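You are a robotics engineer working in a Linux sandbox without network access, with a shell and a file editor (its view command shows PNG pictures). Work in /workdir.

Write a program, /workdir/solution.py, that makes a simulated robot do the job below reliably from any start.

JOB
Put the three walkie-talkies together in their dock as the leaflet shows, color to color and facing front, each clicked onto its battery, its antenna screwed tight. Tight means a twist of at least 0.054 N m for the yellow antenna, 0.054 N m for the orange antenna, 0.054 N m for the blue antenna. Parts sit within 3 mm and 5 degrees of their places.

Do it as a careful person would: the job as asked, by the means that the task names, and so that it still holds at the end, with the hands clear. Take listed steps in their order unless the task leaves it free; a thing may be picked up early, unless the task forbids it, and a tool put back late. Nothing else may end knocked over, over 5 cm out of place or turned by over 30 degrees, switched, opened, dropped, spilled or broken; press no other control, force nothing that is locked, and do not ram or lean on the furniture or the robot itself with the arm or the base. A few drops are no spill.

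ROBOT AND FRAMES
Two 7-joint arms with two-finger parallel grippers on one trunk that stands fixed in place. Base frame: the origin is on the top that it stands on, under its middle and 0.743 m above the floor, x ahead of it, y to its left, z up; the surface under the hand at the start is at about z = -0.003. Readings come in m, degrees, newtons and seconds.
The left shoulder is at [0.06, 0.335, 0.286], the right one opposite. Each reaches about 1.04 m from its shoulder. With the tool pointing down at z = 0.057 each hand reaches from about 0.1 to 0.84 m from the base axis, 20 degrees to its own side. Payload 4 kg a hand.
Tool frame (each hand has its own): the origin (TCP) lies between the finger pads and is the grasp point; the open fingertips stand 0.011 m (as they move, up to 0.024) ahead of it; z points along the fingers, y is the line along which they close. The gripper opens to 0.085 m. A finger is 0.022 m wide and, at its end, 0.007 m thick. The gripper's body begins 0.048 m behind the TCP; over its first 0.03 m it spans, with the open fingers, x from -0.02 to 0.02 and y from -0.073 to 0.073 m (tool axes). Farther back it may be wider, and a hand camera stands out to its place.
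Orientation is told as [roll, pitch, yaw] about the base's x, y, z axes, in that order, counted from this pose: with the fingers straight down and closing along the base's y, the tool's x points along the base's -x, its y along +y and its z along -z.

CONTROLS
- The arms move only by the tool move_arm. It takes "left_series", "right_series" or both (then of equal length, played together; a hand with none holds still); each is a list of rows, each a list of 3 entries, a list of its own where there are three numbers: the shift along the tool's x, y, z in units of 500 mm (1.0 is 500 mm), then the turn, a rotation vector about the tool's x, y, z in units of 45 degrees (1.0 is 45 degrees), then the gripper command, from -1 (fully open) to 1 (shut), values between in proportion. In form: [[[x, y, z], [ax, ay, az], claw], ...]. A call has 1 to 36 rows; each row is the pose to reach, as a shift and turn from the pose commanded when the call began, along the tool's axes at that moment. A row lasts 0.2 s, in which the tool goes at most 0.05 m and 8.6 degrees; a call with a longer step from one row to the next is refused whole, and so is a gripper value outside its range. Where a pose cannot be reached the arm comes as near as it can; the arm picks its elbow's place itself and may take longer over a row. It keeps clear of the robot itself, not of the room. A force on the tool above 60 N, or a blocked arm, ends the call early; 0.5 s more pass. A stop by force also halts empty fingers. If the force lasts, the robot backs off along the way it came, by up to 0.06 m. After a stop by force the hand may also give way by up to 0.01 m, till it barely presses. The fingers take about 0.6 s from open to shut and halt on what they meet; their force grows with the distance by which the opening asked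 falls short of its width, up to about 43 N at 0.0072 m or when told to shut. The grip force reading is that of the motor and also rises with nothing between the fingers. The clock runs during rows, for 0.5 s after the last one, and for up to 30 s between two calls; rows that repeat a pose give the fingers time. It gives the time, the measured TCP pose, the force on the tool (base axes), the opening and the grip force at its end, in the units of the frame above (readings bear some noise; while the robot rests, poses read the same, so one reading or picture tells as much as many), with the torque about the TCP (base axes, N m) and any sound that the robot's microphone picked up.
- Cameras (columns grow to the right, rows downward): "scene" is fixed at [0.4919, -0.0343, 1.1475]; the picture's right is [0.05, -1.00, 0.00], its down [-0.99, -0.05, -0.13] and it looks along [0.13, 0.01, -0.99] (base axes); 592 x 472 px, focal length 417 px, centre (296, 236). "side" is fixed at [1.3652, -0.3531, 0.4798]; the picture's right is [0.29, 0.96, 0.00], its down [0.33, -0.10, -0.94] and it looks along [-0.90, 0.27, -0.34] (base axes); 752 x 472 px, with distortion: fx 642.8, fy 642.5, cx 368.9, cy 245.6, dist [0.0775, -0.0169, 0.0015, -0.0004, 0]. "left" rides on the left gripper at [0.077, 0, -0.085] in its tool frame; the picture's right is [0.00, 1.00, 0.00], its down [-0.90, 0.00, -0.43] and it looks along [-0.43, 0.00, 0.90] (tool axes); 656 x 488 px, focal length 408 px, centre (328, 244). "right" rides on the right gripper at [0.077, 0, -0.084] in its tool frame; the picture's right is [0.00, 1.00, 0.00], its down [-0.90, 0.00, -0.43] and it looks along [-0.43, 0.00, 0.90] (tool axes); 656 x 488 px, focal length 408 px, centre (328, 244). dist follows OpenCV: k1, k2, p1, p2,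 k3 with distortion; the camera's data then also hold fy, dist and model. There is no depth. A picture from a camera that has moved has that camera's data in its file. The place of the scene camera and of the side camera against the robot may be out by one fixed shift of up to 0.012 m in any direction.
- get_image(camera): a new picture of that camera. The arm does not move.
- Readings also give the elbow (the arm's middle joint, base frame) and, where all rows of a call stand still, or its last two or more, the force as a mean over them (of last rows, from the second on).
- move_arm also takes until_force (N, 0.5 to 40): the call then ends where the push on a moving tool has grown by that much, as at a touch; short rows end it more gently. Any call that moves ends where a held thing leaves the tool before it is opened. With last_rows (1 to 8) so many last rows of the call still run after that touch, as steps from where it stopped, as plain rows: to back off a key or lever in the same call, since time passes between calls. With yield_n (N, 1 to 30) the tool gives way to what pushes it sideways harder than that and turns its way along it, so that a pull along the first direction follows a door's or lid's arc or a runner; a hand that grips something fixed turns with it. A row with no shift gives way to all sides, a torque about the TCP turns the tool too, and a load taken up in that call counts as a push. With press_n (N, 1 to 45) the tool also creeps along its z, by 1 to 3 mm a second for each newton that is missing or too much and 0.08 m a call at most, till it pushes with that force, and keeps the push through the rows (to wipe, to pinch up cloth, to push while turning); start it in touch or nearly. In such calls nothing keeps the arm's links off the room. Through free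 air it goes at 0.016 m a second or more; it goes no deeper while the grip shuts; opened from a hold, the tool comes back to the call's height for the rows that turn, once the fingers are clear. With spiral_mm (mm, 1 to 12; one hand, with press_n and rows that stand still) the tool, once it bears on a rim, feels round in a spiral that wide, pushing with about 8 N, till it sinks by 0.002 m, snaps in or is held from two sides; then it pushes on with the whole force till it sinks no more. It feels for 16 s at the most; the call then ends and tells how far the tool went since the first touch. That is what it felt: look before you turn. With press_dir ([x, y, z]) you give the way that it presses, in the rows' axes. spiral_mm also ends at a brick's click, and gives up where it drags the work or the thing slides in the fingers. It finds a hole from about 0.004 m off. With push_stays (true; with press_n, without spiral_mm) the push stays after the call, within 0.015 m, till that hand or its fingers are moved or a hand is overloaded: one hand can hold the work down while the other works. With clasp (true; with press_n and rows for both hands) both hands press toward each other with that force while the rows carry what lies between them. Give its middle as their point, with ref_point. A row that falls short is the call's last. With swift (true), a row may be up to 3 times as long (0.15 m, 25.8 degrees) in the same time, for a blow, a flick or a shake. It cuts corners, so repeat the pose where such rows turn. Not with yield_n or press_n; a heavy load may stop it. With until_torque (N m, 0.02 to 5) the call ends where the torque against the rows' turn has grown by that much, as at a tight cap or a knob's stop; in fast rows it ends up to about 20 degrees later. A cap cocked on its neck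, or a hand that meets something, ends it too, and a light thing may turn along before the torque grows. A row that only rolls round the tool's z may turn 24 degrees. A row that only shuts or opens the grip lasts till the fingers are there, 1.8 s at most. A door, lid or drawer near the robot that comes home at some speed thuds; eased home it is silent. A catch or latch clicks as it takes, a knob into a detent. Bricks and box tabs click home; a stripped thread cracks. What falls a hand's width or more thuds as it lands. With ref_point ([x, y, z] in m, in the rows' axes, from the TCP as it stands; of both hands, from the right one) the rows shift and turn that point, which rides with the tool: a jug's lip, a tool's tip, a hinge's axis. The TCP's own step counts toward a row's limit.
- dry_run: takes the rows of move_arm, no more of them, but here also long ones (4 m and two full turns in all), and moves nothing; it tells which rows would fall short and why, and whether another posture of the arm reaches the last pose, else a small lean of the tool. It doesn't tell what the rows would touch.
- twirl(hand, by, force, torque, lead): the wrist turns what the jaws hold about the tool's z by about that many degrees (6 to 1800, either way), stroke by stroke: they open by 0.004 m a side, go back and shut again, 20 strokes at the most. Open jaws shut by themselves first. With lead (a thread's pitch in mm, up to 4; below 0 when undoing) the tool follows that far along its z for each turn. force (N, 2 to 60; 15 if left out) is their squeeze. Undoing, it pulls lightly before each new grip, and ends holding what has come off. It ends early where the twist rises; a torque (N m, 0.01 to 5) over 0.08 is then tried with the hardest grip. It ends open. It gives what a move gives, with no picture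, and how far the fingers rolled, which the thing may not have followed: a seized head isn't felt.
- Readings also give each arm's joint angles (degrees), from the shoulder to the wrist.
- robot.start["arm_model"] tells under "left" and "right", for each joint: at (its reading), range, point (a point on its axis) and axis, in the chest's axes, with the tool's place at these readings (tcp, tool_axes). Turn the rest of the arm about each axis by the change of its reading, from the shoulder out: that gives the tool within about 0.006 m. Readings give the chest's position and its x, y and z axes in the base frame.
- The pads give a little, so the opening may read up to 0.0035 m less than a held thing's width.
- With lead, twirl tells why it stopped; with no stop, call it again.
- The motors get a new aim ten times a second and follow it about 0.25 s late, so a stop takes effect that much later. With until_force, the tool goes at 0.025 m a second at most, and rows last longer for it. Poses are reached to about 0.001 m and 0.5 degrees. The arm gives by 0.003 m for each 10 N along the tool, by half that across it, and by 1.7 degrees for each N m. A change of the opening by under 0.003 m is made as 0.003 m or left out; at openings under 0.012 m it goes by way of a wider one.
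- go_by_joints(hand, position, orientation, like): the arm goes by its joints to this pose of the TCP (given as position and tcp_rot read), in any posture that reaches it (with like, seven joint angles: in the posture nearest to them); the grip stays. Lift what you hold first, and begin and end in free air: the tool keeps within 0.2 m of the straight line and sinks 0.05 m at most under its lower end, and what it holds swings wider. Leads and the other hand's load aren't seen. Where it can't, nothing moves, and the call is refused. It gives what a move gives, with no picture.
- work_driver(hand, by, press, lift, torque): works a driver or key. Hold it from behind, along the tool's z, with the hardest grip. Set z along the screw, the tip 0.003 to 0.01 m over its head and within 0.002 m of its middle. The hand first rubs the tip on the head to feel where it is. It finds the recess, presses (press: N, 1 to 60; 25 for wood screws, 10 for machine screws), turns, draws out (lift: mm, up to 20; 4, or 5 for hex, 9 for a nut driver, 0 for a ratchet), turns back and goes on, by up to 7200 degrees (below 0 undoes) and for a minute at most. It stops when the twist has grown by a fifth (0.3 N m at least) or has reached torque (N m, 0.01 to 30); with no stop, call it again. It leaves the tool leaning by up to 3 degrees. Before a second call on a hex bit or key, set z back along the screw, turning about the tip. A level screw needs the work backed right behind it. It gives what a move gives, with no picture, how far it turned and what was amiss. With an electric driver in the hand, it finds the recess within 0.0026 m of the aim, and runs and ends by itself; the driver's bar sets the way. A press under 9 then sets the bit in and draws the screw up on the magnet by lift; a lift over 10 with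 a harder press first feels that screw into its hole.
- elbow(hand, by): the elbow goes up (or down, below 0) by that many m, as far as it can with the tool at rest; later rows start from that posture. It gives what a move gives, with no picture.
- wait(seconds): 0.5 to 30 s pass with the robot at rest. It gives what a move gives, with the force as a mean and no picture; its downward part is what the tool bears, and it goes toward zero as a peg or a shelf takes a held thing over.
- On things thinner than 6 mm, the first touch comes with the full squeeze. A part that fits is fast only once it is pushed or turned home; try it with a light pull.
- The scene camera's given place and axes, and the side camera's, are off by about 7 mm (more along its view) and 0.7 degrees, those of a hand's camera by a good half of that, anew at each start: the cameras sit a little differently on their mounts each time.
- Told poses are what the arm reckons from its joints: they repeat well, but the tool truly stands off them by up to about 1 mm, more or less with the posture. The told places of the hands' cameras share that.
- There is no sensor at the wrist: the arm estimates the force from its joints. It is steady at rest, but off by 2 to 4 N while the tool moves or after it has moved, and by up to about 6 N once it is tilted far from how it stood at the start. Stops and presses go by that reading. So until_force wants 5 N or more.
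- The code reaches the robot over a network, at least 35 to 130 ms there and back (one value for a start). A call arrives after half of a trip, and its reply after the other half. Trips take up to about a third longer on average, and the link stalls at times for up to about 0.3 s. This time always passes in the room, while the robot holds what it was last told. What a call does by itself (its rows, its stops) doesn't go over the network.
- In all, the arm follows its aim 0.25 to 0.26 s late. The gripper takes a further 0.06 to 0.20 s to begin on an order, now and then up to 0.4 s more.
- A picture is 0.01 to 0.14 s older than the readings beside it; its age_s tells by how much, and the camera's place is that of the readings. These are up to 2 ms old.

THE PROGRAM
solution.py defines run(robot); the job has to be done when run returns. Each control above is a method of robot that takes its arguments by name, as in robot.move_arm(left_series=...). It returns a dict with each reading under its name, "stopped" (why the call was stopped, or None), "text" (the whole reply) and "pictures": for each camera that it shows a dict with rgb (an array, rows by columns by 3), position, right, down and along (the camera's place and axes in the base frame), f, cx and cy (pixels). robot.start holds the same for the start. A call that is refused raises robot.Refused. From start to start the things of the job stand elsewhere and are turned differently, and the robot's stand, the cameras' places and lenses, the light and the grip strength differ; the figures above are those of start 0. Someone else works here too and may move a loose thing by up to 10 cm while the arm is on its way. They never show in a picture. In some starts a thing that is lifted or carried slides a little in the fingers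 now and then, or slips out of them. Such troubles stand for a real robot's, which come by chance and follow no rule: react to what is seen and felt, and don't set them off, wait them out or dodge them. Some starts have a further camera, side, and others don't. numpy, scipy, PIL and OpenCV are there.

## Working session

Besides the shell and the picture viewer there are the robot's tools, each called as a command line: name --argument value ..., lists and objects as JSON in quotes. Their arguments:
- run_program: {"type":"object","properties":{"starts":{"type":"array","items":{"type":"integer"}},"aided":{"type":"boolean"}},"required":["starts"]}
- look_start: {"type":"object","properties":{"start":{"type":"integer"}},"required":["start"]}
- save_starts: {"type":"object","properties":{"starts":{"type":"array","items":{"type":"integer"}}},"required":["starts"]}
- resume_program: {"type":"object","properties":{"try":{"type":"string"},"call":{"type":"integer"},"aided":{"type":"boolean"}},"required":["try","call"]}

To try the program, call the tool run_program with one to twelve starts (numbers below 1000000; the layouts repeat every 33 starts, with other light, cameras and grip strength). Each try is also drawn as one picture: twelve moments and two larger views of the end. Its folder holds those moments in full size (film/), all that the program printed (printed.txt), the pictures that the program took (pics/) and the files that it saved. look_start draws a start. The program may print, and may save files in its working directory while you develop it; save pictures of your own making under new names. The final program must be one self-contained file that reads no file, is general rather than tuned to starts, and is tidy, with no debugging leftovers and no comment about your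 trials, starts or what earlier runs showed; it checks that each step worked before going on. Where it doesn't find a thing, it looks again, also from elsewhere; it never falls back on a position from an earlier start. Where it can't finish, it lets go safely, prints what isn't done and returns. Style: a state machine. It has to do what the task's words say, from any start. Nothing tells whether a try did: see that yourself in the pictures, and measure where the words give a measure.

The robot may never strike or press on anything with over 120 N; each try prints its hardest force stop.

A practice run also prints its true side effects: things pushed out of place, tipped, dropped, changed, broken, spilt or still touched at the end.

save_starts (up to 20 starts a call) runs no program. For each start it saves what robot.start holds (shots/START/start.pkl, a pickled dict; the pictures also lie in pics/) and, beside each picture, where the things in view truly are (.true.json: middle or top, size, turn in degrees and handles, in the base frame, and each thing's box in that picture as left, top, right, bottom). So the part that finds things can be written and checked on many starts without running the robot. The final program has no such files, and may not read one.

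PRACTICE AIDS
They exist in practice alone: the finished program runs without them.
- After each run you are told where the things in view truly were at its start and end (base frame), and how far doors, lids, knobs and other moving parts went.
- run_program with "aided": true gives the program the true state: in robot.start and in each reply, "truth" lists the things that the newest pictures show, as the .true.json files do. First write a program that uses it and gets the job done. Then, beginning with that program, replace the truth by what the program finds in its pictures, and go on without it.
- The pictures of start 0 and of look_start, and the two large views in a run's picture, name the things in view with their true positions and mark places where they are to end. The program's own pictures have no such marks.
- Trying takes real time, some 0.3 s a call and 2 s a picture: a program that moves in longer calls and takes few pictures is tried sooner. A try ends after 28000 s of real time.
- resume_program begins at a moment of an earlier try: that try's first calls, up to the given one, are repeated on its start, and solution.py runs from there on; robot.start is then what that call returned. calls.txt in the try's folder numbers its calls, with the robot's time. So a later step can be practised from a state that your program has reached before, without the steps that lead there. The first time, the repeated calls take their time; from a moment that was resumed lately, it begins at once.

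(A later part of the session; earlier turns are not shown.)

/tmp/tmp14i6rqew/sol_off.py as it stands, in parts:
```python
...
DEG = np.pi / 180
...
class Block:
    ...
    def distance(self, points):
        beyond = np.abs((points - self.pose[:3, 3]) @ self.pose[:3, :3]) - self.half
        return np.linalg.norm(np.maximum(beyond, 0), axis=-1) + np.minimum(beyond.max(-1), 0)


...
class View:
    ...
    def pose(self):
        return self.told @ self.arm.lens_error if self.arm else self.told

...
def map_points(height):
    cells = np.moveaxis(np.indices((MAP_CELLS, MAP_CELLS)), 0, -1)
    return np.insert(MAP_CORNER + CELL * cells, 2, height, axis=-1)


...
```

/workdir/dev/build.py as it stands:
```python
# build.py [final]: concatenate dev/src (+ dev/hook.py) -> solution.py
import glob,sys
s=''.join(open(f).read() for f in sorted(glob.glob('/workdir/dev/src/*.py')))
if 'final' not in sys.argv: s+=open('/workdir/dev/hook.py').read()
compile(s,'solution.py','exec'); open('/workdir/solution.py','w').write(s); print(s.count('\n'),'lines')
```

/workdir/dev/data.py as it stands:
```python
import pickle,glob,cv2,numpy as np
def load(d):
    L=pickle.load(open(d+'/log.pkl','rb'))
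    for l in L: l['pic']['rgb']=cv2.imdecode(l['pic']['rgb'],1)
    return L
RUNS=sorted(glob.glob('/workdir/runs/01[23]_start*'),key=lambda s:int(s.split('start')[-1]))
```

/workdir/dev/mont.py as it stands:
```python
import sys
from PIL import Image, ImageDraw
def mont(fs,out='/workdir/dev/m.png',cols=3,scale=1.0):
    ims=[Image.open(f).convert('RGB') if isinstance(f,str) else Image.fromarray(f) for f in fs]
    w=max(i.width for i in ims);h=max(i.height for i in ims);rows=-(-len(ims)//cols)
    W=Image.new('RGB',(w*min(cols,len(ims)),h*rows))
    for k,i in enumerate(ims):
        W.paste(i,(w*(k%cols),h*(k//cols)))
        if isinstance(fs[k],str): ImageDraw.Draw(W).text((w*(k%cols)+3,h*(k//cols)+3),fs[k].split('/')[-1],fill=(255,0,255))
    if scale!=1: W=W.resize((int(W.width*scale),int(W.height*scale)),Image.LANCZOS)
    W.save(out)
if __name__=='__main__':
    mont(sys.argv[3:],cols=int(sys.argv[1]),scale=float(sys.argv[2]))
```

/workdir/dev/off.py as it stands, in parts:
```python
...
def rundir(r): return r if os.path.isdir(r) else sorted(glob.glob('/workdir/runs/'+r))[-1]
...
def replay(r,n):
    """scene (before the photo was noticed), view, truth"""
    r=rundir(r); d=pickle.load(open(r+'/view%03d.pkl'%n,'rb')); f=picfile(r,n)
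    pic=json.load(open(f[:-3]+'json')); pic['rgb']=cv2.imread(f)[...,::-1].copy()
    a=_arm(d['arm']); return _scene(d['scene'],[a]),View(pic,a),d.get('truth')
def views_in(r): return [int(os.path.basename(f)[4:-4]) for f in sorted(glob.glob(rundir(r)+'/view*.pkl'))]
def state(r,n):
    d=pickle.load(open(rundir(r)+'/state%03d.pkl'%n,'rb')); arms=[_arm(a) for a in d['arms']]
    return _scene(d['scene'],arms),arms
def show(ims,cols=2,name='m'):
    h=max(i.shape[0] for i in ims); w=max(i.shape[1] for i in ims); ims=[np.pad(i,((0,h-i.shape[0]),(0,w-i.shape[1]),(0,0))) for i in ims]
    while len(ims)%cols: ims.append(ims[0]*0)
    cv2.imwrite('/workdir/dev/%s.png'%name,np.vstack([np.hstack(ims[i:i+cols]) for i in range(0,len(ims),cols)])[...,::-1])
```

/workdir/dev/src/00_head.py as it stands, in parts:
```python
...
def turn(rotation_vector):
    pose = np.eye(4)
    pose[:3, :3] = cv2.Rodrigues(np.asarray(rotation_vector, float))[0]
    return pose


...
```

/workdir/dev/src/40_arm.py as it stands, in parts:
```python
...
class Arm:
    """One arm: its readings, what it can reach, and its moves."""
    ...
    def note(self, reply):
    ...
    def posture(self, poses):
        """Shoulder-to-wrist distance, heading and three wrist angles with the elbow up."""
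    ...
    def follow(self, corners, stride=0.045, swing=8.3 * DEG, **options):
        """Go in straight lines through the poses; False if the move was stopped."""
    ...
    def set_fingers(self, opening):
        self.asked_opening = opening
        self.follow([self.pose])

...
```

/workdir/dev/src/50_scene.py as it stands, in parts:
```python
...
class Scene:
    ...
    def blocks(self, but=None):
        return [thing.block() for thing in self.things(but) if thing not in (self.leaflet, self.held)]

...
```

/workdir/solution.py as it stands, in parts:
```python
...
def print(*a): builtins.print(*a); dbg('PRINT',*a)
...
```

```bash
cd /workdir && for s in 0 1 2 3 4 5 7 8 9 12; do echo -n "S$s max grip $(grep -o 'op 0.0[0-9]* [0-9.]*' runs/016_start$s/dbg.txt | awk '{print $3}' | sort -n | tail -1); screw grips: "; sed -n '/== SCREW/,/== CHECK/p' runs/016_start$s/dbg.txt | grep -o 'op 0.01[0-9]* [0-9.]*' | awk '{printf "%.0f\n", $3}' | sort -n | uniq -c | tr -s ' ' | tr '\n' ','; echo; done; sed -n '/== SCREW/,/RECOVER/p' runs/016_start8/dbg.txt | sed -n '32,62p;106,135p' | dev/c 130 | cut -d' ' -f3-
```

```text
S0 max grip 43.4; screw grips:  3 25, 35 26, 12 27, 5 28, 1 29,
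S1 max grip 44.5; screw grips:  4 21, 16 22, 2 24, 17 25, 33 26, 2 27, 4 28,
S2 max grip 41.4; screw grips:  1 23, 27 24, 40 25, 8 26, 2 27,
S3 max grip 46.2; screw grips:  1 19, 11 20, 6 21, 31 22, 13 23, 2 27, 2 28, 1 29, 1 30, 2 37, 4 38,
S4 max grip 49.4; screw grips:  8 29, 32 30, 2 31, 1 33, 1 39,
S5 max grip 39.4; screw grips:  1 22, 28 23, 36 24, 1 25,
S7 max grip 48.5; screw grips:  4 28, 33 29, 28 30, 1 31,
S8 max grip 52.4; screw grips:  2 27, 4 29, 73 30, 83 31, 113 32, 3 33, 25 34, 9 35, 6 52,
S9 max grip 45.4; screw grips:  2 26, 36 27, 25 28, 3 29,
S12 max grip 45.3; screw grips:  3 26, 26 27, 34 28, 3 29,
239 move_ l 17 [478.9 226.8 192.8] j [ 32 24 25 100 -12 59 -58] F [-1.7, -0.4, -0.2] Mz 0.16 op 0.0244 0.1 
240 move_ l 1 [479.1 226.6 192.8] j [ 32 24 25 100 -12 59 -58] F [-1.4, -0.5, -0.2] Mz 0.15 op 0.0148 30.3 
241 move_ l 17 [479.3 225.6 192.5] j [ 8 24 -8 99 4 57 67] F [-1.6, -1.4, 4.2] Mz 0.16 op 0.0148 31.0 
242 move_ l 1 [479.2 225.6 191.4] j [ 8 24 -8 99 4 57 67] F [-1.5, -0.6, 1.2] Mz 0.18 op 0.0244 0.0 
140 twist -0.02 (0.189, -122.0, 0) (0.115, 86.0, 0)
243 move_ l 17 [479.8 226.8 192.7] j [ 30 24 24 100 -12 58 -58] F [-0.8, 0.1, 0.6] Mz 0.12 op 0.0244 0.0 
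244 move_ l 1 [479.4 226.7 192.5] j [ 31 24 24 100 -12 58 -58] F [-0.3, 0.0, 0.9] Mz 0.14 op 0.0148 31.7 
245 move_ l 17 [479.4 226. 192.1] j [ 8 24 -8 99 4 58 66] F [-0.5, 0.1, -0.1] Mz 0.19 op 0.0144 31.1 
246 move_ l 1 [479.4 226.1 192.1] j [ 8 24 -9 99 4 57 67] F [-0.2, 0.4, -0.1] Mz 0.1 op 0.0244 0.1 
140 twist 0.09 (0.189, 140.0, 0) (0.115, 85.0, 0)
247 move_ l 17 [479.5 226.3 192.4] j [ 32 24 25 100 -12 59 -58] F [-2.2, -0.6, 0.2] Mz 0.16 op 0.0244 0.1 
248 move_ l 1 [479.6 226.2 192.3] j [ 32 25 25 100 -12 59 -58] F [-2.1, -0.7, 0.3] Mz 0.16 op 0.0148 31.8 
249 move_ l 2 [479.3 225.9 192.4] j [ 29 24 21 100 -10 58 -44] F [-0.4, 0.2, 0.4] Mz 0.2 op 0.0148 32.0 
250 move_ l 1 [479.2 225.8 192.4] j [ 29 24 21 100 -10 58 -44] F [-1.6, -0.6, 0.2] Mz 0.12 op 0.0244 0.1 
16 twist 0.08 (0.189, 140.0, 0) (0.115, 86.0, 0)
251 move_ l 2 [478.8 226.9 192.1] j [ 31 24 25 100 -12 58 -58] F [-1.5, 0.6, 1.0] Mz 0.08 op 0.0244 0.0 
252 move_ l 1 [478.8 226.8 192.1] j [ 31 24 25 100 -12 58 -58] F [-1.3, 0.3, 1.0] Mz 0.08 op 0.0148 32.3 
253 move_ l 2 [479.5 226.1 192. ] j [ 28 24 21 100 -10 58 -44] F [-2.3, -0.4, 0.5] Mz 0.04 op 0.0148 31.6 
254 move_ l 1 [479.5 226.2 192. ] j [ 28 24 21 100 -10 58 -44] F [-1.5, 0.2, -0.3] Mz -0.02 op 0.0244 0.0 
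16 twist 0.06 (0.189, 140.0, 0) (0.115, 86.0, 0)
255 move_ l 2 [479.4 225.7 192.3] j [ 31 24 24 100 -12 58 -58] F [-0.6, 0.0, 0.3] Mz 0.11 op 0.0244 0.0 
256 move_ l 1 [479.5 225.9 192.1] j [ 31 24 24 100 -12 58 -58] F [-1.2, -0.4, 0.3] Mz 0.13 op 0.0148 31.6 
257 move_ l 2 [479.5 226.1 192.1] j [ 28 24 20 100 -10 58 -44] F [-2.0, 0.6, 0.1] Mz 0.26 op 0.0148 31.8 
258 move_ l 1 [479.5 226.1 192.1] j [ 28 24 20 100 -10 58 -44] F [-1.4, 0.9, -0.1] Mz 0.2 op 0.0244 0.0 
16 twist 0.06 (0.189, 140.0, 0) (0.115, 85.0, 0)
259 move_ l 2 [478.5 225.8 192.9] j [ 31 24 24 100 -11 58 -58] F [-0.2, 0.9, 0.6] Mz 0.16 op 0.0244 0.1 
260 move_ l 1 [479.5 226.3 193.3] j [ 31 24 24 100 -11 58 -58] F [0.0, 0.5, 0.6] Mz 0.17 op 0.0148 31.2 
261 move_ l 17 [479.3 226.5 192.8] j [ 7 24 -9 99 4 57 67] F [-0.3, 1.1, 2.9] Mz 0.29 op 0.0144 29.5 
262 move_ l 1 [478.9 225.8 191.6] j [ 8 24 -9 99 4 58 67] F [-0.7, 0.9, 1.2] Mz 0.2 op 0.0244 0.2 
140 twist 0.09 (0.189, 140.0, 0) (0.115, 85.0, 0)
263 move_ l 17 [479. 226.8 192.2] j [ 32 24 25 101 -12 58 -58] F [-1.1, 0.8, 0.8] Mz 0.06 op 0.0244 0.0 
140 twist 0.09 (0.189, 140.0, 0) (0.115, 86.0, 0)
299 move_ l 17 [479.3 225.8 192.1] j [ 31 24 24 100 -12 58 -58] F [-1.4, -0.4, 0.0] Mz 0.16 op 0.0244 0.0 
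300 move_ l 1 [479.4 225.9 192.1] j [ 31 24 24 100 -12 58 -58] F [-1.2, -0.4, 0.1] Mz 0.18 op 0.0148 30.4 
301 move_ l 17 [479.3 226.2 192.1] j [ 8 24 -8 99 4 57 67] F [-1.6, 0.2, 0.3] Mz 0.25 op 0.0144 29.9 
302 move_ l 1 [479.3 226.3 192.1] j [ 8 24 -8 99 4 57 67] F [-1.4, 0.3, 0.3] Mz 0.14 op 0.0244 0.1 
140 twist 0.11 (0.189, 140.0, 0) (0.115, 85.0, 0)
303 move_ l 17 [479.1 226.7 193.2] j [ 32 24 25 100 -12 58 -58] F [-0.8, 0.0, -0.2] Mz 0.13 op 0.0244 0.0 
304 move_ l 1 [479.2 226.4 193.1] j [ 32 24 25 100 -12 59 -58] F [-0.7, -0.2, -0.2] Mz 0.13 op 0.0148 31.5 
305 move_ l 17 [479.5 226.4 192.5] j [ 8 24 -8 99 4 57 68] F [-2.4, 1.2, 4.0] Mz 0.35 op 0.0144 30.8 
306 move_ l 1 [479.4 226.5 191.2] j [ 8 24 -8 99 4 57 68] F [-1.5, 0.3, 1.3] Mz 0.24 op 0.0244 0.0 
140 twist 0.11 (0.189, 140.0, 0) (0.115, 85.0, 0)
307 move_ l 17 [479.3 225.6 193.1] j [ 31 24 24 100 -11 58 -58] F [-1.4, 0.5, -0.2] Mz 0.15 op 0.0244 0.0 
308 move_ l 1 [479.2 226.2 192.7] j [ 31 24 24 100 -11 58 -58] F [-1.7, -0.2, 0.1] Mz 0.14 op 0.0148 35.2 
309 move_ l 2 [479.7 226.5 192.7] j [ 28 24 20 100 -10 58 -44] F [-1.2, -0.2, 1.3] Mz 0.26 op 0.0148 34.1 
310 move_ l 1 [478.8 225.9 192.7] j [ 28 24 20 100 -10 58 -44] F [-0.9, 0.0, 1.2] Mz 0.2 op 0.0244 0.0 
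16 twist 0.06 (0.189, 140.0, 0) (0.115, 85.0, 0)
311 move_ l 2 [479.7 225.5 192.4] j [ 31 24 24 100 -11 58 -58] F [-1.2, 0.1, 1.0] Mz 0.16 op 0.0244 0.1 
312 move_ l 1 [479.9 225.8 192. ] j [ 31 24 24 100 -11 58 -58] F [-1.6, 0.7, 1.3] Mz 0.19 op 0.0148 34.0 
313 move_ l 2 [478.9 226.4 192.4] j [ 29 24 21 100 -10 58 -44] F [-1.1, 0.0, 0.7] Mz 0.23 op 0.0148 34.0 
314 move_ l 1 [478.9 226.4 192.4] j [ 29 24 21 100 -10 58 -44] F [-1.1, 0.7, 0.7] Mz 0.16 op 0.0244 0.0 
16 twist 0.07 (0.189, 140.0, 0) (0.115, 85.0, 0)
315 move_ l 2 [479.3 226.4 192. ] j [ 31 24 25 100 -12 58 -57] F [-1.8, 0.5, 0.8] Mz 0.2 op 0.0244 0.0 
316 move_ l 1 [479.3 226.5 192.2] j [ 31 24 25 100 -12 59 -57] F [-1.6, 0.2, 1.0] Mz 0.2 op 0.0148 34.8 
317 move_ l 2 [479.5 226.5 192.1] j [ 29 24 21 100 -10 58 -44] F [-0.6, 0.6, 1.0] Mz 0.21 op 0.0148 33.0 
318 move_ l 1 [479.5 226.4 192. ] j [ 29 24 21 100 -10 58 -44] F [-0.7, 1.2, 0.7] Mz 0.1 op 0.0244 0.0 
16 twist 0.11 (0.189, 140.0, 0) (0.115, 85.0, 0)
screw: the blue antenna does not get tight
RECOVER antenna blue
SCREW antenna blue
320 move_ l 5 [479.4 226.2 332.3] j [ 30 17 22 82 -6 82 -47] F [-1.3, 0.5, -0.7] Mz -0.03 op 0.0244 0.0 
```

```bash
cd /workdir && cat > /tmp/exp.py <<'EOF'

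def run(robot):
    def tr(r): return [(t['centre'],t['yaw'],t['tilt']) for t in r.get('truth') or [] if t['name']=='orange walkie-talkie']
    print(robot.start['time_s'],robot.start['stopped'],robot.start['right_tcp_rot'],tr(robot.start))
    for _ in range(12):
        r=robot.get_image(camera='scene'); print(r['time_s'],tr(r))
EOF
cat dev/src/00_head.py dev/src/40_arm.py /tmp/exp.py > solution.py
```

```text
(no output)
```

resume_program --try "runs/016_start3" --call 201 --aided true

```text
start 3: the program crashed; ended at 305 s after 1 calls; force stops 0; side effects: wt radio1 on the floor; picture: runs/017_start3/film.png
truly, at the start (base frame, m): yellow battery middle [0.647, -0.181, 0.031], turned 128.0 degrees; orange battery middle [0.586, -0.23, 0.031], turned 122.0 degrees; blue battery middle [0.706, -0.136, 0.031], turned -146.0 degrees; yellow walkie-talkie middle [0.267, 0.117, 0.014], turned 134.0 degrees; yellow antenna middle [0.773, -0.207, 0.035], turned 122.0 degrees; orange walkie-talkie middle [0.292, 0.215, 0.014], turned 27.0 degrees; orange antenna middle [0.701, -0.252, 0.035], turned 122.0 degrees; blue walkie-talkie middle [0.377, 0.245, 0.044], turned 133.0 degrees; blue antenna middle [0.629, -0.298, 0.035], turned 122.0 degrees; walkie-talkie leaflet middle [0.431, -0.448, 0.126], turned 122.0 degrees; walkie-talkie dock middle [0.445, -0.044, 0.015], turned 133.0 degrees; battery tray middle [0.677, -0.214, 0.002], turned 122.0 degrees; walkie-talkie tray middle [0.294, 0.209, 0.0], turned 133.0 degrees
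truly, at the end (base frame, m): yellow battery middle [0.506, -0.108, 0.041], turned 133.0 degrees; orange battery middle [0.445, -0.044, 0.041], turned 133.0 degrees; blue battery middle [0.386, 0.021, 0.041], turned 133.0 degrees; yellow walkie-talkie middle [0.506, -0.108, 0.112], turned 133.0 degrees; yellow antenna middle [0.773, -0.207, 0.035], turned 122.0 degrees; orange walkie-talkie middle [0.54, 0.577, -0.655], turned -150.0 degrees; orange antenna middle [0.701, -0.252, 0.035], turned 122.0 degrees; blue walkie-talkie middle [0.386, 0.021, 0.112], turned 133.0 degrees; blue antenna middle [0.629, -0.298, 0.035], turned 122.0 degrees; walkie-talkie dock middle [0.445, -0.044, 0.015], turned 133.0 degrees; walkie-talkie tray middle [0.294, 0.209, 0.0], turned 133.0 degrees; battery tray middle [0.677, -0.214, 0.002], turned 122.0 degrees
304.6 stopped in row 22 (right hand): the held thing left the tool; the commanded pose is now the measured one [-0.1, -0.1, -151.9] [([0.506, 0.513, -0.452], -178.0, 17)]
Traceback (most recent call last):
  File "solution.py", line 275, in run
    r=robot.get_image(camera='scene'); print(r['time_s'],tr(r))
                                             ~^^^^^^^^^^
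KeyError: 'time_s'
```

```bash
cd /workdir && dev/py dev/mont.py 3 0.9 shots/3/pics/000_scene.png runs/016_start3/film/07_321s.png shots/2/pics/000_scene.png; python3 dev/build.py
```

```text
1630 lines
```

View /workdir/dev/m.png

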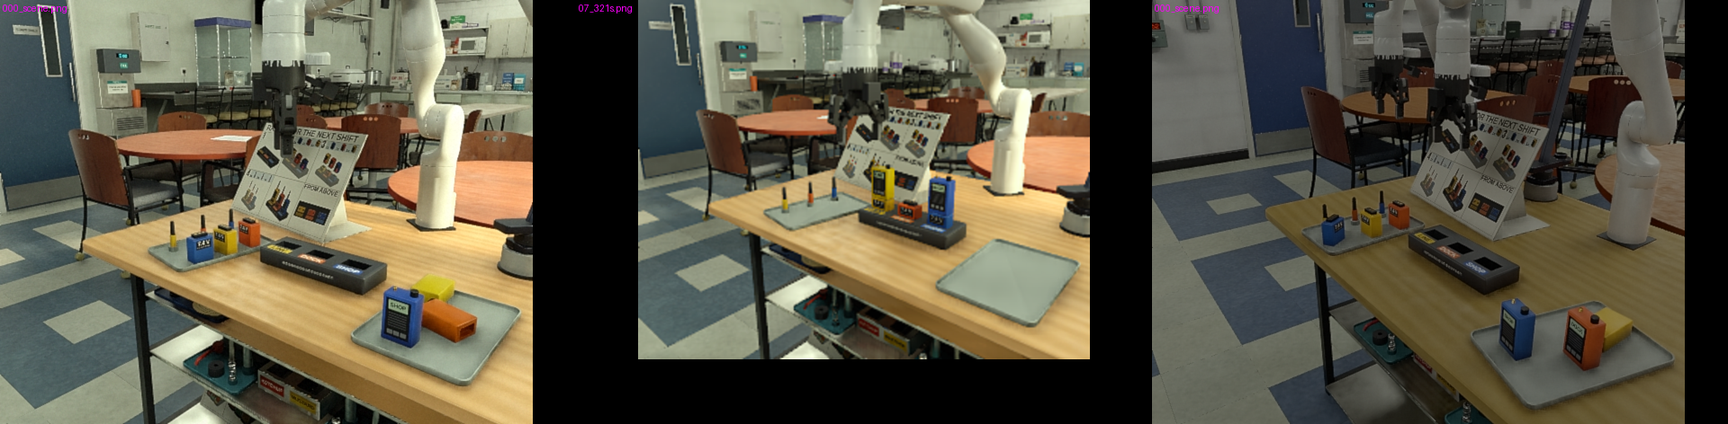

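```bash
cd /workdir && dev/py - <<'EOF'
import pickle
s=pickle.load(open('/workdir/shots/0/start.pkl','rb')); print(s['arm_model']['right']['range'],s['arm_model']['left']['range'])
EOF
sed -n '/PICK antenna orange/,/CHECK/p' runs/016_start4/dbg.txt | grep ' \. \|==' | sed 's/F \[.*//' | dev/c | head -16; echo; grep -B5 'not where it was' runs/016_start2/dbg.txt | grep -v ' \. \|plan' | dev/c; grep -h 'LOST' runs/016*/dbg.txt | dev/c
```

```text
[[-175.0, 175.0], [-126.0, 126.0], [-175.0, 175.0], [2.0, 145.0], [-175.0, 175.0], [-117.0, 117.0], [-175.0, 175.0]] [[-175.0, 175.0], [-126.0, 126.0], [-175.0, 175.0], [2.0, 145.0], [-175.0, 175.0], [-117.0, 117.0], [-175.0, 175.0]]
436 == PICK antenna orange
441 . 305 elbow r 0 [356.4 -21.4 269. ] j [-120 -19 -157 91 -8 71 64] 
446 . 307 move_ r 22 [ 681.6 -281.6 106.9] j [-160 -58 -136 60 -38 75 22] 
447 . 309 move_ r 1 [ 681.8 -280.6 102.5] j [-160 -59 -136 60 -38 74 23] 
450 . 310 move_ r 14 [ 682.1 -281. 36.4] j [-160 -63 -138 63 -40 67 26] 
452 . 311 move_ r 1 [ 682.2 -281.1 36.8] j [-160 -63 -138 63 -40 67 26] 
453 . 312 move_ r 3 [ 683. -280.9 61.3] j [-160 -62 -137 62 -39 70 25] 
453 == INSERT antenna orange
455 . 313 elbow r 0 [ 682.6 -281.3 61. ] j [-174 -56 -171 62 -8 62 8] 
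461 . 315 move_ r 28 [414.8 -86.3 247.4] j [-127 -22 -149 93 -12 68 82] 
463 . 317 move_ r 4 [414.3 -86.2 207.8] j [-127 -25 -149 97 -14 62 84] 
464 . 319 move_ r 1 [414.5 -85.4 205.5] j [-126 -25 -149 98 -14 62 84] 
466 . 320 move_ r 5 [414.7 -86.3 189.9] j [-127 -26 -149 99 -15 59 85] 
467 . 321 move_ r 1 [414.7 -86.3 189.8] j [-127 -26 -149 99 -15 59 85] 
467 == SCREW antenna orange
467 . 322 move_ r 1 [414.3 -85.5 189. ] j [-127 -26 -149 99 -15 59 87] 

458 == PICK antenna yellow
472 pic 311 0.1s dock False sh 0.00 g 0.44 err[-0.4 0.4 0.2] yaw -0 tilt 0/0
472 exp yellow antenna g 0.87 m 0 err[-0.4 -0. -1. ] yaw 0 tilt 0/0
472 PRINT pick: the yellow antenna is not where it was
--
472 == PICK antenna yellow
477 pic 314 0.0s dock False sh 0.00 g 0.00 err[-0.4 0.4 0.2] yaw -0 tilt 0/0
477 exp yellow antenna g 0.88 m 0 err[-0.7 -0.1 -1.6] yaw 0 tilt 0/0
477 PRINT pick: the yellow antenna is not where it was
--
477 == PICK antenna yellow
484 pic 317 0.0s dock False sh 0.00 g 0.00 err[-0.4 0.4 0.2] yaw -0 tilt 0/0
484 exp yellow antenna g 0.88 m 0 err[-0.2 0.3 -1.9] yaw 0 tilt 0/0
484 PRINT pick: the yellow antenna is not where it was
86 LOST battery yellow 0.52 err[ 1.5 0.3 -0.8] yaw -1 tilt 0/0
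```

```bash
cd /workdir && cat > /tmp/a.py <<'EOF'
from off import *
ims=[]
for st in (0,2,3,4,5,7,8,9):
    r=rundir('016_start%d'%st); n=int(sorted(glob.glob(r+'/state*'))[0][-7:-4]); s,arms=state(r,n)
    im=np.dstack([s.bare*200]*3).astype(np.uint8); P=map_points(s.level+.01)
    for b in s.fixtures: im[b.distance(P)<0]=(255,0,0)
    for b in s.blocks(): im[b.distance(P)<0]=(0,0,255)
    ims.append(im[::-1,::-1])
show(ims,4)
# unexplained moves
for r in sorted(glob.glob('/workdir/runs/016*')):
    prev=None
    for n in views_in(r):
        d=pickle.load(open(r+'/view%03d.pkl'%n,'rb')); T=d['truth']; held=d['scene']['held']
        hn=held and f"{held[1]} {'walkie-talkie' if held[0]=='radio' else held[0]}"
        if prev:
            for k in T:
                if k in prev[0] and k not in (hn,prev[1]) and np.linalg.norm(np.subtract(T[k]['centre'],prev[0][k]['centre']))>.003: print(r[-12:],n,k,prev[0][k]['centre'],prev[0][k]['yaw'],'->',T[k]['centre'],T[k]['yaw'],T[k]['tilt'])
        prev=T,hn
EOF
dev/py /tmp/a.py
```

```text
s/016_start1 106 pump spring [0.585, -0.235, -0.366] 131.0 -> [0.367, 0.012, -0.366] 131.0 0
s/016_start1 117 pump spring [0.367, 0.012, -0.366] 131.0 -> [0.585, -0.235, -0.366] 131.0 0
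s/016_start1 124 pump spring [0.585, -0.235, -0.366] 131.0 -> [0.367, 0.012, -0.366] 131.0 0
s/016_start1 250 pump spring [0.367, 0.012, -0.366] 131.0 -> [0.585, -0.235, -0.366] 131.0 0
/016_start12 96 pump spring [0.48, -0.093, -0.371] 88.0 -> [0.494, 0.236, -0.371] 88.0 0
/016_start12 106 pump spring [0.494, 0.236, -0.371] 88.0 -> [0.48, -0.093, -0.371] 88.0 0
/016_start12 113 pump spring [0.48, -0.093, -0.371] 88.0 -> [0.494, 0.236, -0.371] 88.0 0
/016_start12 227 pump spring [0.494, 0.236, -0.371] 88.0 -> [0.48, -0.093, -0.371] 88.0 0
s/016_start2 77 pump spring [0.51, -0.065, -0.364] 89.0 -> [0.516, 0.265, -0.364] 89.0 0
s/016_start2 92 yellow battery [0.567, -0.058, 0.034] 91.0 -> [0.567, -0.055, 0.034] 92.0 0
s/016_start2 92 pump spring [0.516, 0.265, -0.364] 89.0 -> [0.51, -0.065, -0.364] 89.0 0
s/016_start2 122 blue battery [0.665, -0.072, 0.034] -150.0 -> [0.662, -0.073, 0.034] -150.0 0
s/016_start2 140 pump spring [0.51, -0.065, -0.364] 89.0 -> [0.516, 0.265, -0.364] 89.0 0
s/016_start2 255 pump spring [0.516, 0.265, -0.364] 89.0 -> [0.51, -0.065, -0.364] 89.0 0
s/016_start2 469 orange antenna [0.493, 0.18, 0.192] 84.0 -> [0.492, 0.18, 0.189] 83.0 0
s/016_start3 204 orange walkie-talkie [0.292, 0.215, 0.014] 27.0 -> [1.004, 0.633, -0.73] 6.0 90
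s/016_start4 97 pump barrel [0.549, -0.296, -0.337] 132.0 -> [0.328, -0.05, -0.337] 132.0 0
s/016_start4 102 pump plunger [0.592, -0.344, -0.349] 132.0 -> [0.285, -0.002, -0.349] 132.0 0
s/016_start4 102 pump spring [0.595, -0.254, -0.368] 132.0 -> [0.374, -0.009, -0.368] 132.0 0
s/016_start4 114 pump barrel [0.328, -0.05, -0.337] 132.0 -> [0.549, -0.296, -0.337] 132.0 0
s/016_start4 114 pump plunger [0.285, -0.002, -0.349] 132.0 -> [0.592, -0.344, -0.349] 132.0 0
s/016_start4 114 pump spring [0.374, -0.009, -0.368] 132.0 -> [0.595, -0.254, -0.368] 132.0 0
s/016_start4 135 pump barrel [0.549, -0.296, -0.337] 132.0 -> [0.328, -0.05, -0.337] 132.0 0
s/016_start4 140 pump plunger [0.592, -0.344, -0.349] 132.0 -> [0.285, -0.002, -0.349] 132.0 0
s/016_start4 140 pump spring [0.595, -0.254, -0.368] 132.0 -> [0.374, -0.009, -0.368] 132.0 0
s/016_start4 140 pump collar [0.638, -0.303, -0.385] 132.0 -> [0.331, 0.039, -0.385] 132.0 0
s/016_start4 245 pump barrel [0.328, -0.05, -0.337] 132.0 -> [0.549, -0.296, -0.337] 132.0 0
s/016_start4 253 pump plunger [0.285, -0.002, -0.349] 132.0 -> [0.592, -0.344, -0.349] 132.0 0
s/016_start4 253 pump spring [0.374, -0.009, -0.368] 132.0 -> [0.595, -0.254, -0.368] 132.0 0
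s/016_start4 316 pump collar [0.331, 0.039, -0.385] 132.0 -> [0.638, -0.303, -0.385] 132.0 0
s/016_start7 392 orange antenna [0.479, 0.192, 0.186] 87.0 -> [0.479, 0.191, 0.183] 86.0 0
s/016_start8 78 pump barrel [0.419, -0.104, -0.333] 86.0 -> [0.44, 0.226, -0.333] 86.0 0
s/016_start8 88 pump barrel [0.44, 0.226, -0.333] 86.0 -> [0.419, -0.104, -0.333] 86.0 0
s/016_start8 90 pump barrel [0.419, -0.104, -0.333] 86.0 -> [0.44, 0.226, -0.333] 86.0 0
s/016_start8 105 pump barrel [0.44, 0.226, -0.333] 86.0 -> [0.419, -0.104, -0.333] 86.0 0
s/016_start8 107 pump barrel [0.419, -0.104, -0.333] 86.0 -> [0.44, 0.226, -0.333] 86.0 0
s/016_start8 202 pump barrel [0.44, 0.226, -0.333] 86.0 -> [0.419, -0.104, -0.333] 86.0 0
s/016_start9 160 orange walkie-talkie [0.189, 0.189, 0.014] -61.0 -> [0.185, 0.185, 0.014] -64.0 90
```

View /workdir/dev/m.png

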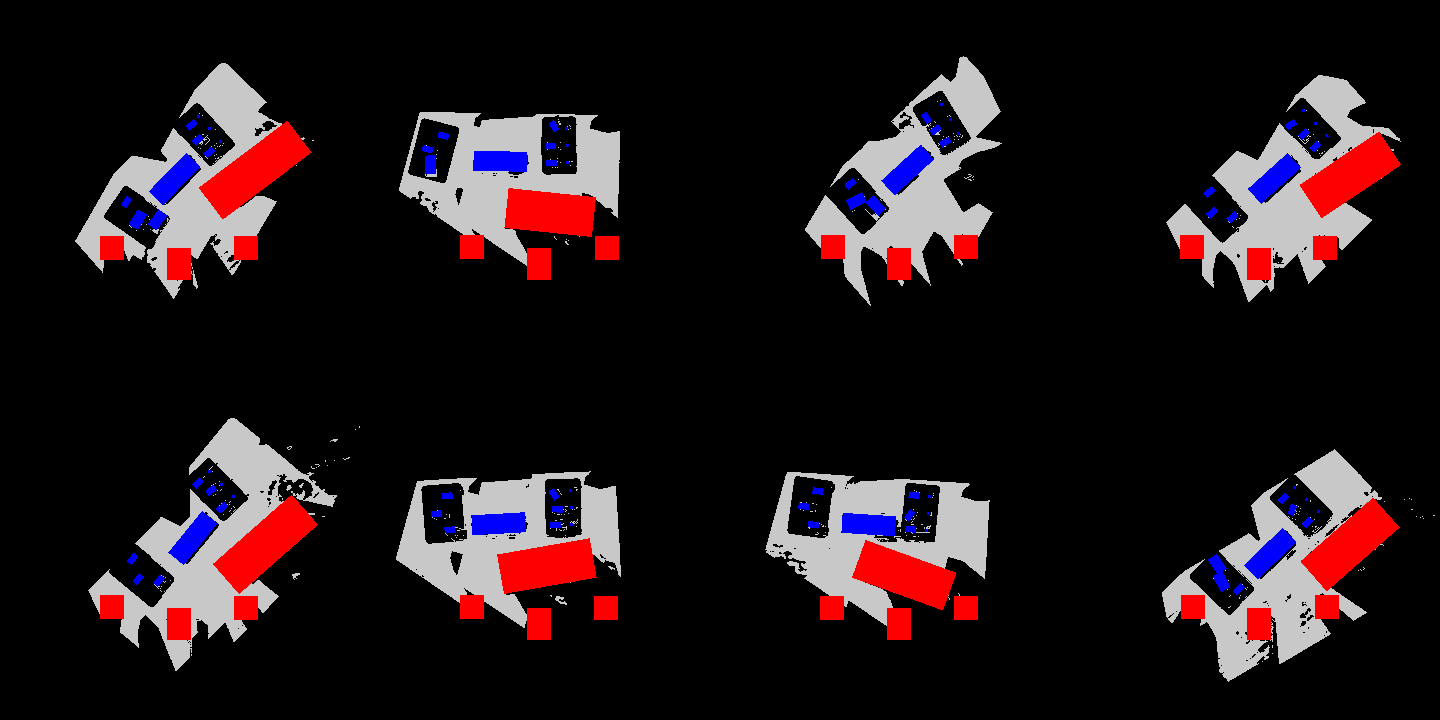

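```bash
cd /workdir && grep -h ' leaflet' runs/016*/dbg.txt | dev/c | tr '\n' ';'; echo; sed -n '/FIND_LEAFLET/,/CALIBRATE/p' runs/016_start3/dbg.txt | sed 's/F \[.*//' | dev/c; for s in runs/016*; do echo -n "$s flips: "; grep ' \. ' $s/dbg.txt | sed 's/.*\. \([0-9]*\) \([a-z_]*\) \([lr]\).*j \[ *\(.*\)\] F.*/\1 \2 \3 \4/' | awk '{f=($6>110||$6<-110); if (f!=p[$3]) printf "%s%s:%s ", $1,$3,f; p[$3]=f} END{print ""}'; done
```

```text
28 leaflet 257 [ 515.3 -303.8 -3.2] 0.0794294936364437;32 leaflet 492 [ 526.5 -317.8 -3.2] 0.06336377186575956;32 leaflet 224 [ 362.5 -383.1 -8.1] 0.06983165231843999;36 leaflet 457 [ 380. -394.6 -8.1] 0.049575977369348295;34 leaflet 236 [ 351.3 -105. -14.2] 0.004991063821078001;25 leaflet 346 [334.2 -64. -5.2] 0.004737860701126029;32 leaflet 224 [ 493.2 -368.2 4.6] 0.041336005584804436;27 leaflet 247 [ 505.6 -398.3 -13.6] 0.025027167125370814;28 leaflet 297 [ 450.7 -363.5 -2.1] 0.04788759471347043;32 leaflet 331 [365.5 -19.3 -13.1] 0.02033617756558473;30 leaflet 241 [315.4 -57.8 -3.3] 0.02689662978262569;36 leaflet 156 [ 450.4 -386.5 -1.9] 0.027156031936463265;
28 == FIND_LEAFLET
30 . 13 move_ r 9 [ 409.9 -232.3 420.5] j [ -2 8 -21 78 3 95 132] 
32 . 16 move_ r 3 [ 473.9 -261.7 419.8] j [ -3 16 -17 68 4 97 122] 
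32 leaflet 224 [ 493.2 -368.2 4.6] 0.041336005584804436
32 == CALIBRATE
runs/016_start0 flips: 
runs/016_start1 flips: 
runs/016_start10 flips: 
runs/016_start11 flips: 
runs/016_start12 flips: 
runs/016_start2 flips: 
runs/016_start3 flips: 
runs/016_start4 flips: 3r:1 10r:0 13r:1 15r:0 17r:1 52r:0 76r:1 389r:0 
runs/016_start5 flips: 
runs/016_start7 flips: 
runs/016_start8 flips: 
runs/016_start9 flips: 
```

```bash
cd /workdir && cat > /tmp/a.py <<'EOF'
from off import *
for i in range(33):
    s=pickle.load(open('/workdir/shots/%d/start.pkl'%i,'rb')); R=types.SimpleNamespace(start=s)
    print(i,*[(a.side[0],np.round(a.pose[:3,3]*100).astype(int),np.round(a.joints/DEG).astype(int),int(a.posture(a.pose)[4]/DEG)) for a in (Arm(R,'left'),Arm(R,'right'))],a.roll_sign if False else '')
print(Arm(R,'left').roll_sign,Arm(R,'left').upper,Arm(R,'left').fore,Arm(R,'left').hand)
EOF
dev/py /tmp/a.py | sed 's/array//g; s/[(),]//g; s/  */ /g'; head -12 runs/016_start4/dbg.txt | sed 's/F \[.*//' | dev/c
```

```text
0 'l' [44 14 28] [ -1 22 -40 90 15 73 139] 152 'r' [ 46 -28 34] [-41 31 -79 84 31 89 143] -172 
1 'l' [45 9 31] [ 17 22 -22 80 8 80 141] 147 'r' [ 46 -42 35] [ 36 23 72 84 -22 89 -144] 168 
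2 'l' [45 10 25] [ 7 26 -35 88 15 71 136] 148 'r' [ 42 -19 27] [-18 20 -52 97 16 71 142] -157 
3 'l' [54 5 28] [ 20 37 -22 61 13 84 142] 149 'r' [ 47 -40 25] [ 35 28 67 97 -27 73 -142] 171 
4 'l' [45 8 34] [ 22 23 -16 73 6 85 142] 146 'r' [ 40 -42 32] [-138 -40 -73 96 -38 96 -115] 164 
5 'l' [45 11 33] [ 15 19 -20 80 7 82 145] 150 'r' [ 31 -72 30] [ -58 22 -1 81 0 77 -123] 123 
6 'l' [38 49 31] [ 1 9 34 98 -5 75 -147] -153 'r' [37 7 31] [ 53 27 2 71 -1 82 129] -127 
7 'l' [45 10 25] [ 9 26 -32 88 14 70 136] 148 'r' [ 48 -26 27] [-35 37 -76 90 36 82 136] -169 
8 'l' [43 15 28] [ -3 20 -40 91 14 74 141] 153 'r' [ 48 -25 26] [-33 37 -73 91 36 79 136] -168 
9 'l' [38 0 26] [ 43 23 -4 87 2 70 132] 133 'r' [ 49 -49 33] [ 10 24 48 79 -18 85 -143] 159 
10 'l' [54 8 31] [ 10 37 -37 60 21 89 138] 151 'r' [ 43 -34 27] [-55 40 -93 100 40 84 137] 179 
11 'l' [45 8 33] [ 18 23 -22 76 8 82 141] 147 'r' [ 45 -31 27] [-39 22 -57 97 19 72 157] -176 
12 'l' [54 7 35] [ 20 35 -20 51 11 95 145] 150 'r' [ 46 -37 31] [ 45 27 78 92 -26 83 -145] 174 
13 'l' [46 5 36] [ 30 25 -10 65 4 90 142] 143 'r' [ 45 -44 36] [ 31 19 66 84 -17 88 -145] 164 
14 'l' [54 -1 31] [ 32 41 -7 46 4 93 143] 144 'r' [ 37 -27 34] [118 -31 72 100 29 90 132] -169 
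15 'l' [54 1 31] [ 27 40 -16 49 10 92 142] 146 'r' [ 43 -49 26] [ 12 19 47 98 -15 69 -141] 157 
16 'l' [54 8 35] [ 15 34 -27 53 15 95 143] 151 'r' [ 47 -41 31] [ 38 27 76 90 -26 84 -141] 169 
17 'l' [54 8 32] [ 14 35 -29 59 16 90 142] 151 'r' [ 41 -36 34] [111 -33 80 96 32 90 147] 175 
18 'l' [54 7 31] [ 16 36 -25 59 14 88 142] 150 'r' [ 53 -37 28] [ 34 34 66 84 -31 82 -148] 176 
19 'l' [46 6 26] [ 22 27 -19 82 9 72 138] 145 'r' [ 45 -31 27] [-48 41 -88 98 41 83 134] -176 
20 'l' [46 6 26] [ 22 27 -20 82 9 73 138] 145 'r' [ 54 -38 28] [ 30 35 65 81 -31 84 -146] 173 
21 'l' [54 1 29] [ 24 40 -20 54 13 88 139] 146 'r' [ 44 -61 29] [ -28 23 14 81 -5 76 -138] 143 
22 'l' [46 4 26] [ 28 28 -12 80 6 73 140] 143 'r' [ 46 -29 33] [-42 32 -80 87 32 88 142] -173 
23 'l' [54 6 34] [ 20 36 -22 52 13 93 143] 149 'r' [ 24 -63 35] [ -36 5 26 93 -2 82 -118] 121 
24 'l' [44 12 31] [ 4 21 -35 83 12 79 140] 150 'r' [ 48 -26 30] [-24 24 -51 86 19 79 152] -169 
25 'l' [54 7 34] [ 17 35 -24 54 14 93 143] 151 'r' [ 55 -40 27] [ 27 38 64 79 -34 84 -144] 172 
26 'l' [54 8 31] [ 12 35 -31 62 17 87 141] 152 'r' [ 46 -29 27] [-43 42 -87 95 42 84 132] -173 
27 'l' [45 10 28] [ 10 24 -31 84 13 75 138] 148 'r' [ 45 -30 32] [-46 33 -84 88 33 88 142] -175 
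28 'l' [45 11 30] [ 7 22 -33 84 12 77 140] 150 'r' [ 37 -27 33] [118 -31 73 102 30 88 131] -169 
29 'l' [43 15 31] [ -8 21 -48 86 16 79 139] 153 'r' [ 47 -27 33] [-37 31 -75 83 30 88 143] -171 
30 'l' [43 16 35] [ -4 17 -40 83 11 84 144] 154 'r' [ 49 -24 26] [-30 38 -71 90 36 79 135] -167 
31 'l' [54 -4 32] [ 34 45 -10 37 7 98 140] 142 'r' [ 45 -41 27] [ 12 15 32 98 -9 69 -158] 168 
32 'l' [37 -5 33] [ 51 25 1 70 -1 84 130] 129 'r' [ 47 -60 30] [ -15 27 30 76 -13 80 -136] 147 
1.0 0.4207608465625099 0.31442208891870177 0.30950016155084636
0 == CLEAR_VIEW
6 . 2 move_ l 24 [250.9 664.4 385.5] j [-34 10 33 82 -6 89 93] 
8 . 3 elbow r 0 [ 394.6 -418.4 323.8] j [-149 -10 -121 96 -9 78 -151] 
8 dry right : (row 11: joint 1 at its end ; short by 0.012 m and 1.0 degrees; alt)
8 dry right : (row 11: joint 1 at its end ; short by 0.013 m and 1.0 degrees; alt)
8 dry right : (row 14: joint 1 at its end ; short by 0.013 m and 1.0 degrees; alt)
8 dry right : (row 14: joint 1 at its end ; short by 0.014 m and 1.0 degrees; alt)
8 NO TRAVEL right [ 246.4 -655.1 385.8] [558.7 -60. 0. 88.9 86. ] 0.0s
10 . 8 elbow r 0 [ 394.7 -418.4 323.7] j [-149 -11 -121 96 -9 78 -151] 
13 . 10 move_ r 13 [ 348.3 -569.8 386.1] j [-171 -19 -106 82 -18 93 -64] 
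13 == FIND_DOCK
13 spot_dock 11 0.87 [435. -50.]
```

```bash
cd /workdir && cat > /tmp/exp.py <<'EOF'

def run(robot):
    a=Arm.__new__(Arm); a.robot=robot; a.side='left'; a.asked_opening=0.024; a.note(robot.start)
    def tr():
        T={t['name']:t for t in robot.get_image(camera='left').get('truth')}
        return [(T[n]['centre'][2],T[n]['yaw']) for n in ('blue antenna','blue walkie-talkie') if n in T]
    s=a.pose.copy(); print(tr())
    def stroke(op,ang):
        a.follow([s]); a.set_fingers(op); z=a.moment[2]; a.follow([s@turn(Z*ang*DEG)]); l=a.moment[2]; o=a.opening
        a.note(robot.wait(seconds=2)); l2=a.moment[2]; a.set_fingers(0.024); print(op,ang,'shut %.2f loaded %.2f later %.2f open %.2f'%(z,l,l2,a.moment[2]),o,tr())
    for ang in (30,45,60): stroke(0.009,ang)
    for ang in (30,45,60): stroke(0,ang)
    for t in (0.078,0.12,0.2,0.3):
        a.follow([s]); r=robot.twirl(hand='left',by=30,lead=1,torque=t,force=30); a.note(r); print(t,r['stopped'],r['fingers rolled'],r['strokes'],r.get('heard'),tr())
    for op in (0.0138,0.013,0.012): stroke(op,-20)
EOF
cat dev/src/00_head.py dev/src/40_arm.py /tmp/exp.py > solution.py
```

```text
(no output)
```

resume_program --try "runs/016_start8" --call 247 --aided true

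```text
start 8: the program ran to its end; ended at 501 s after 67 calls; force stops 0; side effects: none; picture: runs/018_start8/film.png
truly, at the start (base frame, m): yellow battery middle [0.522, -0.052, 0.034], turned 145.0 degrees; orange battery middle [0.452, -0.057, 0.034], turned 85.0 degrees; blue battery middle [0.621, -0.074, 0.034], turned 85.0 degrees; yellow walkie-talkie middle [0.474, 0.431, 0.047], turned 82.0 degrees; yellow antenna middle [0.614, -0.153, 0.038], turned 85.0 degrees; orange walkie-talkie middle [0.566, 0.478, 0.047], turned 82.0 degrees; orange antenna middle [0.529, -0.145, 0.038], turned 85.0 degrees; blue walkie-talkie middle [0.642, 0.407, 0.047], turned 82.0 degrees; blue antenna middle [0.444, -0.137, 0.038], turned 85.0 degrees; walkie-talkie dock middle [0.475, 0.153, 0.018], turned 86.0 degrees; battery tray middle [0.533, -0.1, 0.005], turned 85.0 degrees; walkie-talkie leaflet middle [0.215, -0.027, 0.129], turned 69.0 degrees; walkie-talkie tray middle [0.562, 0.449, 0.003], turned 82.0 degrees
truly, at the end (base frame, m): yellow battery middle [0.47, 0.066, 0.044], turned 86.0 degrees; orange battery middle [0.475, 0.153, 0.044], turned 86.0 degrees; blue battery middle [0.481, 0.241, 0.044], turned 87.0 degrees; yellow walkie-talkie middle [0.47, 0.066, 0.115], turned 86.0 degrees; yellow antenna middle [0.614, -0.153, 0.038], turned 84.0 degrees; orange walkie-talkie middle [0.475, 0.153, 0.115], turned 86.0 degrees; orange antenna middle [0.529, -0.145, 0.038], turned 84.0 degrees; blue walkie-talkie middle [0.481, 0.241, 0.115], turned 88.0 degrees; blue antenna middle [0.48, 0.226, 0.189], turned 148.0 degrees; walkie-talkie dock middle [0.475, 0.153, 0.018], turned 86.0 degrees; walkie-talkie tray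 middle [0.562, 0.449, 0.003], turned 82.0 degrees; walkie-talkie leaflet middle [0.215, -0.027, 0.129], turned 69.0 degrees; battery tray middle [0.533, -0.1, 0.005], turned 84.0 degrees
[(0.189, 140.0), (0.115, 85.0)]
0.009 30 shut 0.15 loaded 0.35 later 0.30 open 0.18 0.0148 [(0.189, 140.0), (0.115, 85.0)]
0.009 45 shut 0.08 loaded 0.27 later 0.25 open 0.19 0.0148 [(0.189, 140.0), (0.115, 85.0)]
0.009 60 shut 0.09 loaded 0.29 later 0.24 open 0.10 0.0148 [(0.189, 140.0), (0.115, 86.0)]
0 30 shut 0.11 loaded 0.41 later 0.38 open 0.01 0.0148 [(0.189, 140.0), (0.115, 85.0)]
0 45 shut 0.23 loaded 0.28 later 0.25 open 0.21 0.0148 [(0.189, 140.0), (0.115, 86.0)]
0 60 shut 0.17 loaded 0.43 later 0.36 open 0.12 0.0148 [(0.189, 140.0), (0.115, 85.0)]
0.078 the twist at the wrist rose to the torque asked for 1.0 2 None [(0.189, 142.0), (0.115, 88.0)]
0.12 the twist at the wrist rose to the torque asked for 7.0 2 None [(0.189, 143.0), (0.115, 88.0)]
0.2 the twist at the wrist rose to the torque asked for 2.0 2 None [(0.189, 142.0), (0.115, 88.0)]
0.3 the twist at the wrist rose to the torque asked for 12.0 2 None [(0.189, 143.0), (0.115, 88.0)]
0.0138 -20 shut 0.08 loaded 0.21 later 0.20 open 0.20 0.0215 [(0.189, 148.0), (0.115, 88.0)]
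0.013 -20 shut 0.24 loaded 0.02 later 0.02 open 0.00 0.0148 [(0.189, 148.0), (0.115, 88.0)]
0.012 -20 shut 0.04 loaded 0.09 later 0.08 open 0.17 0.0144 [(0.189, 148.0), (0.115, 88.0)]
```

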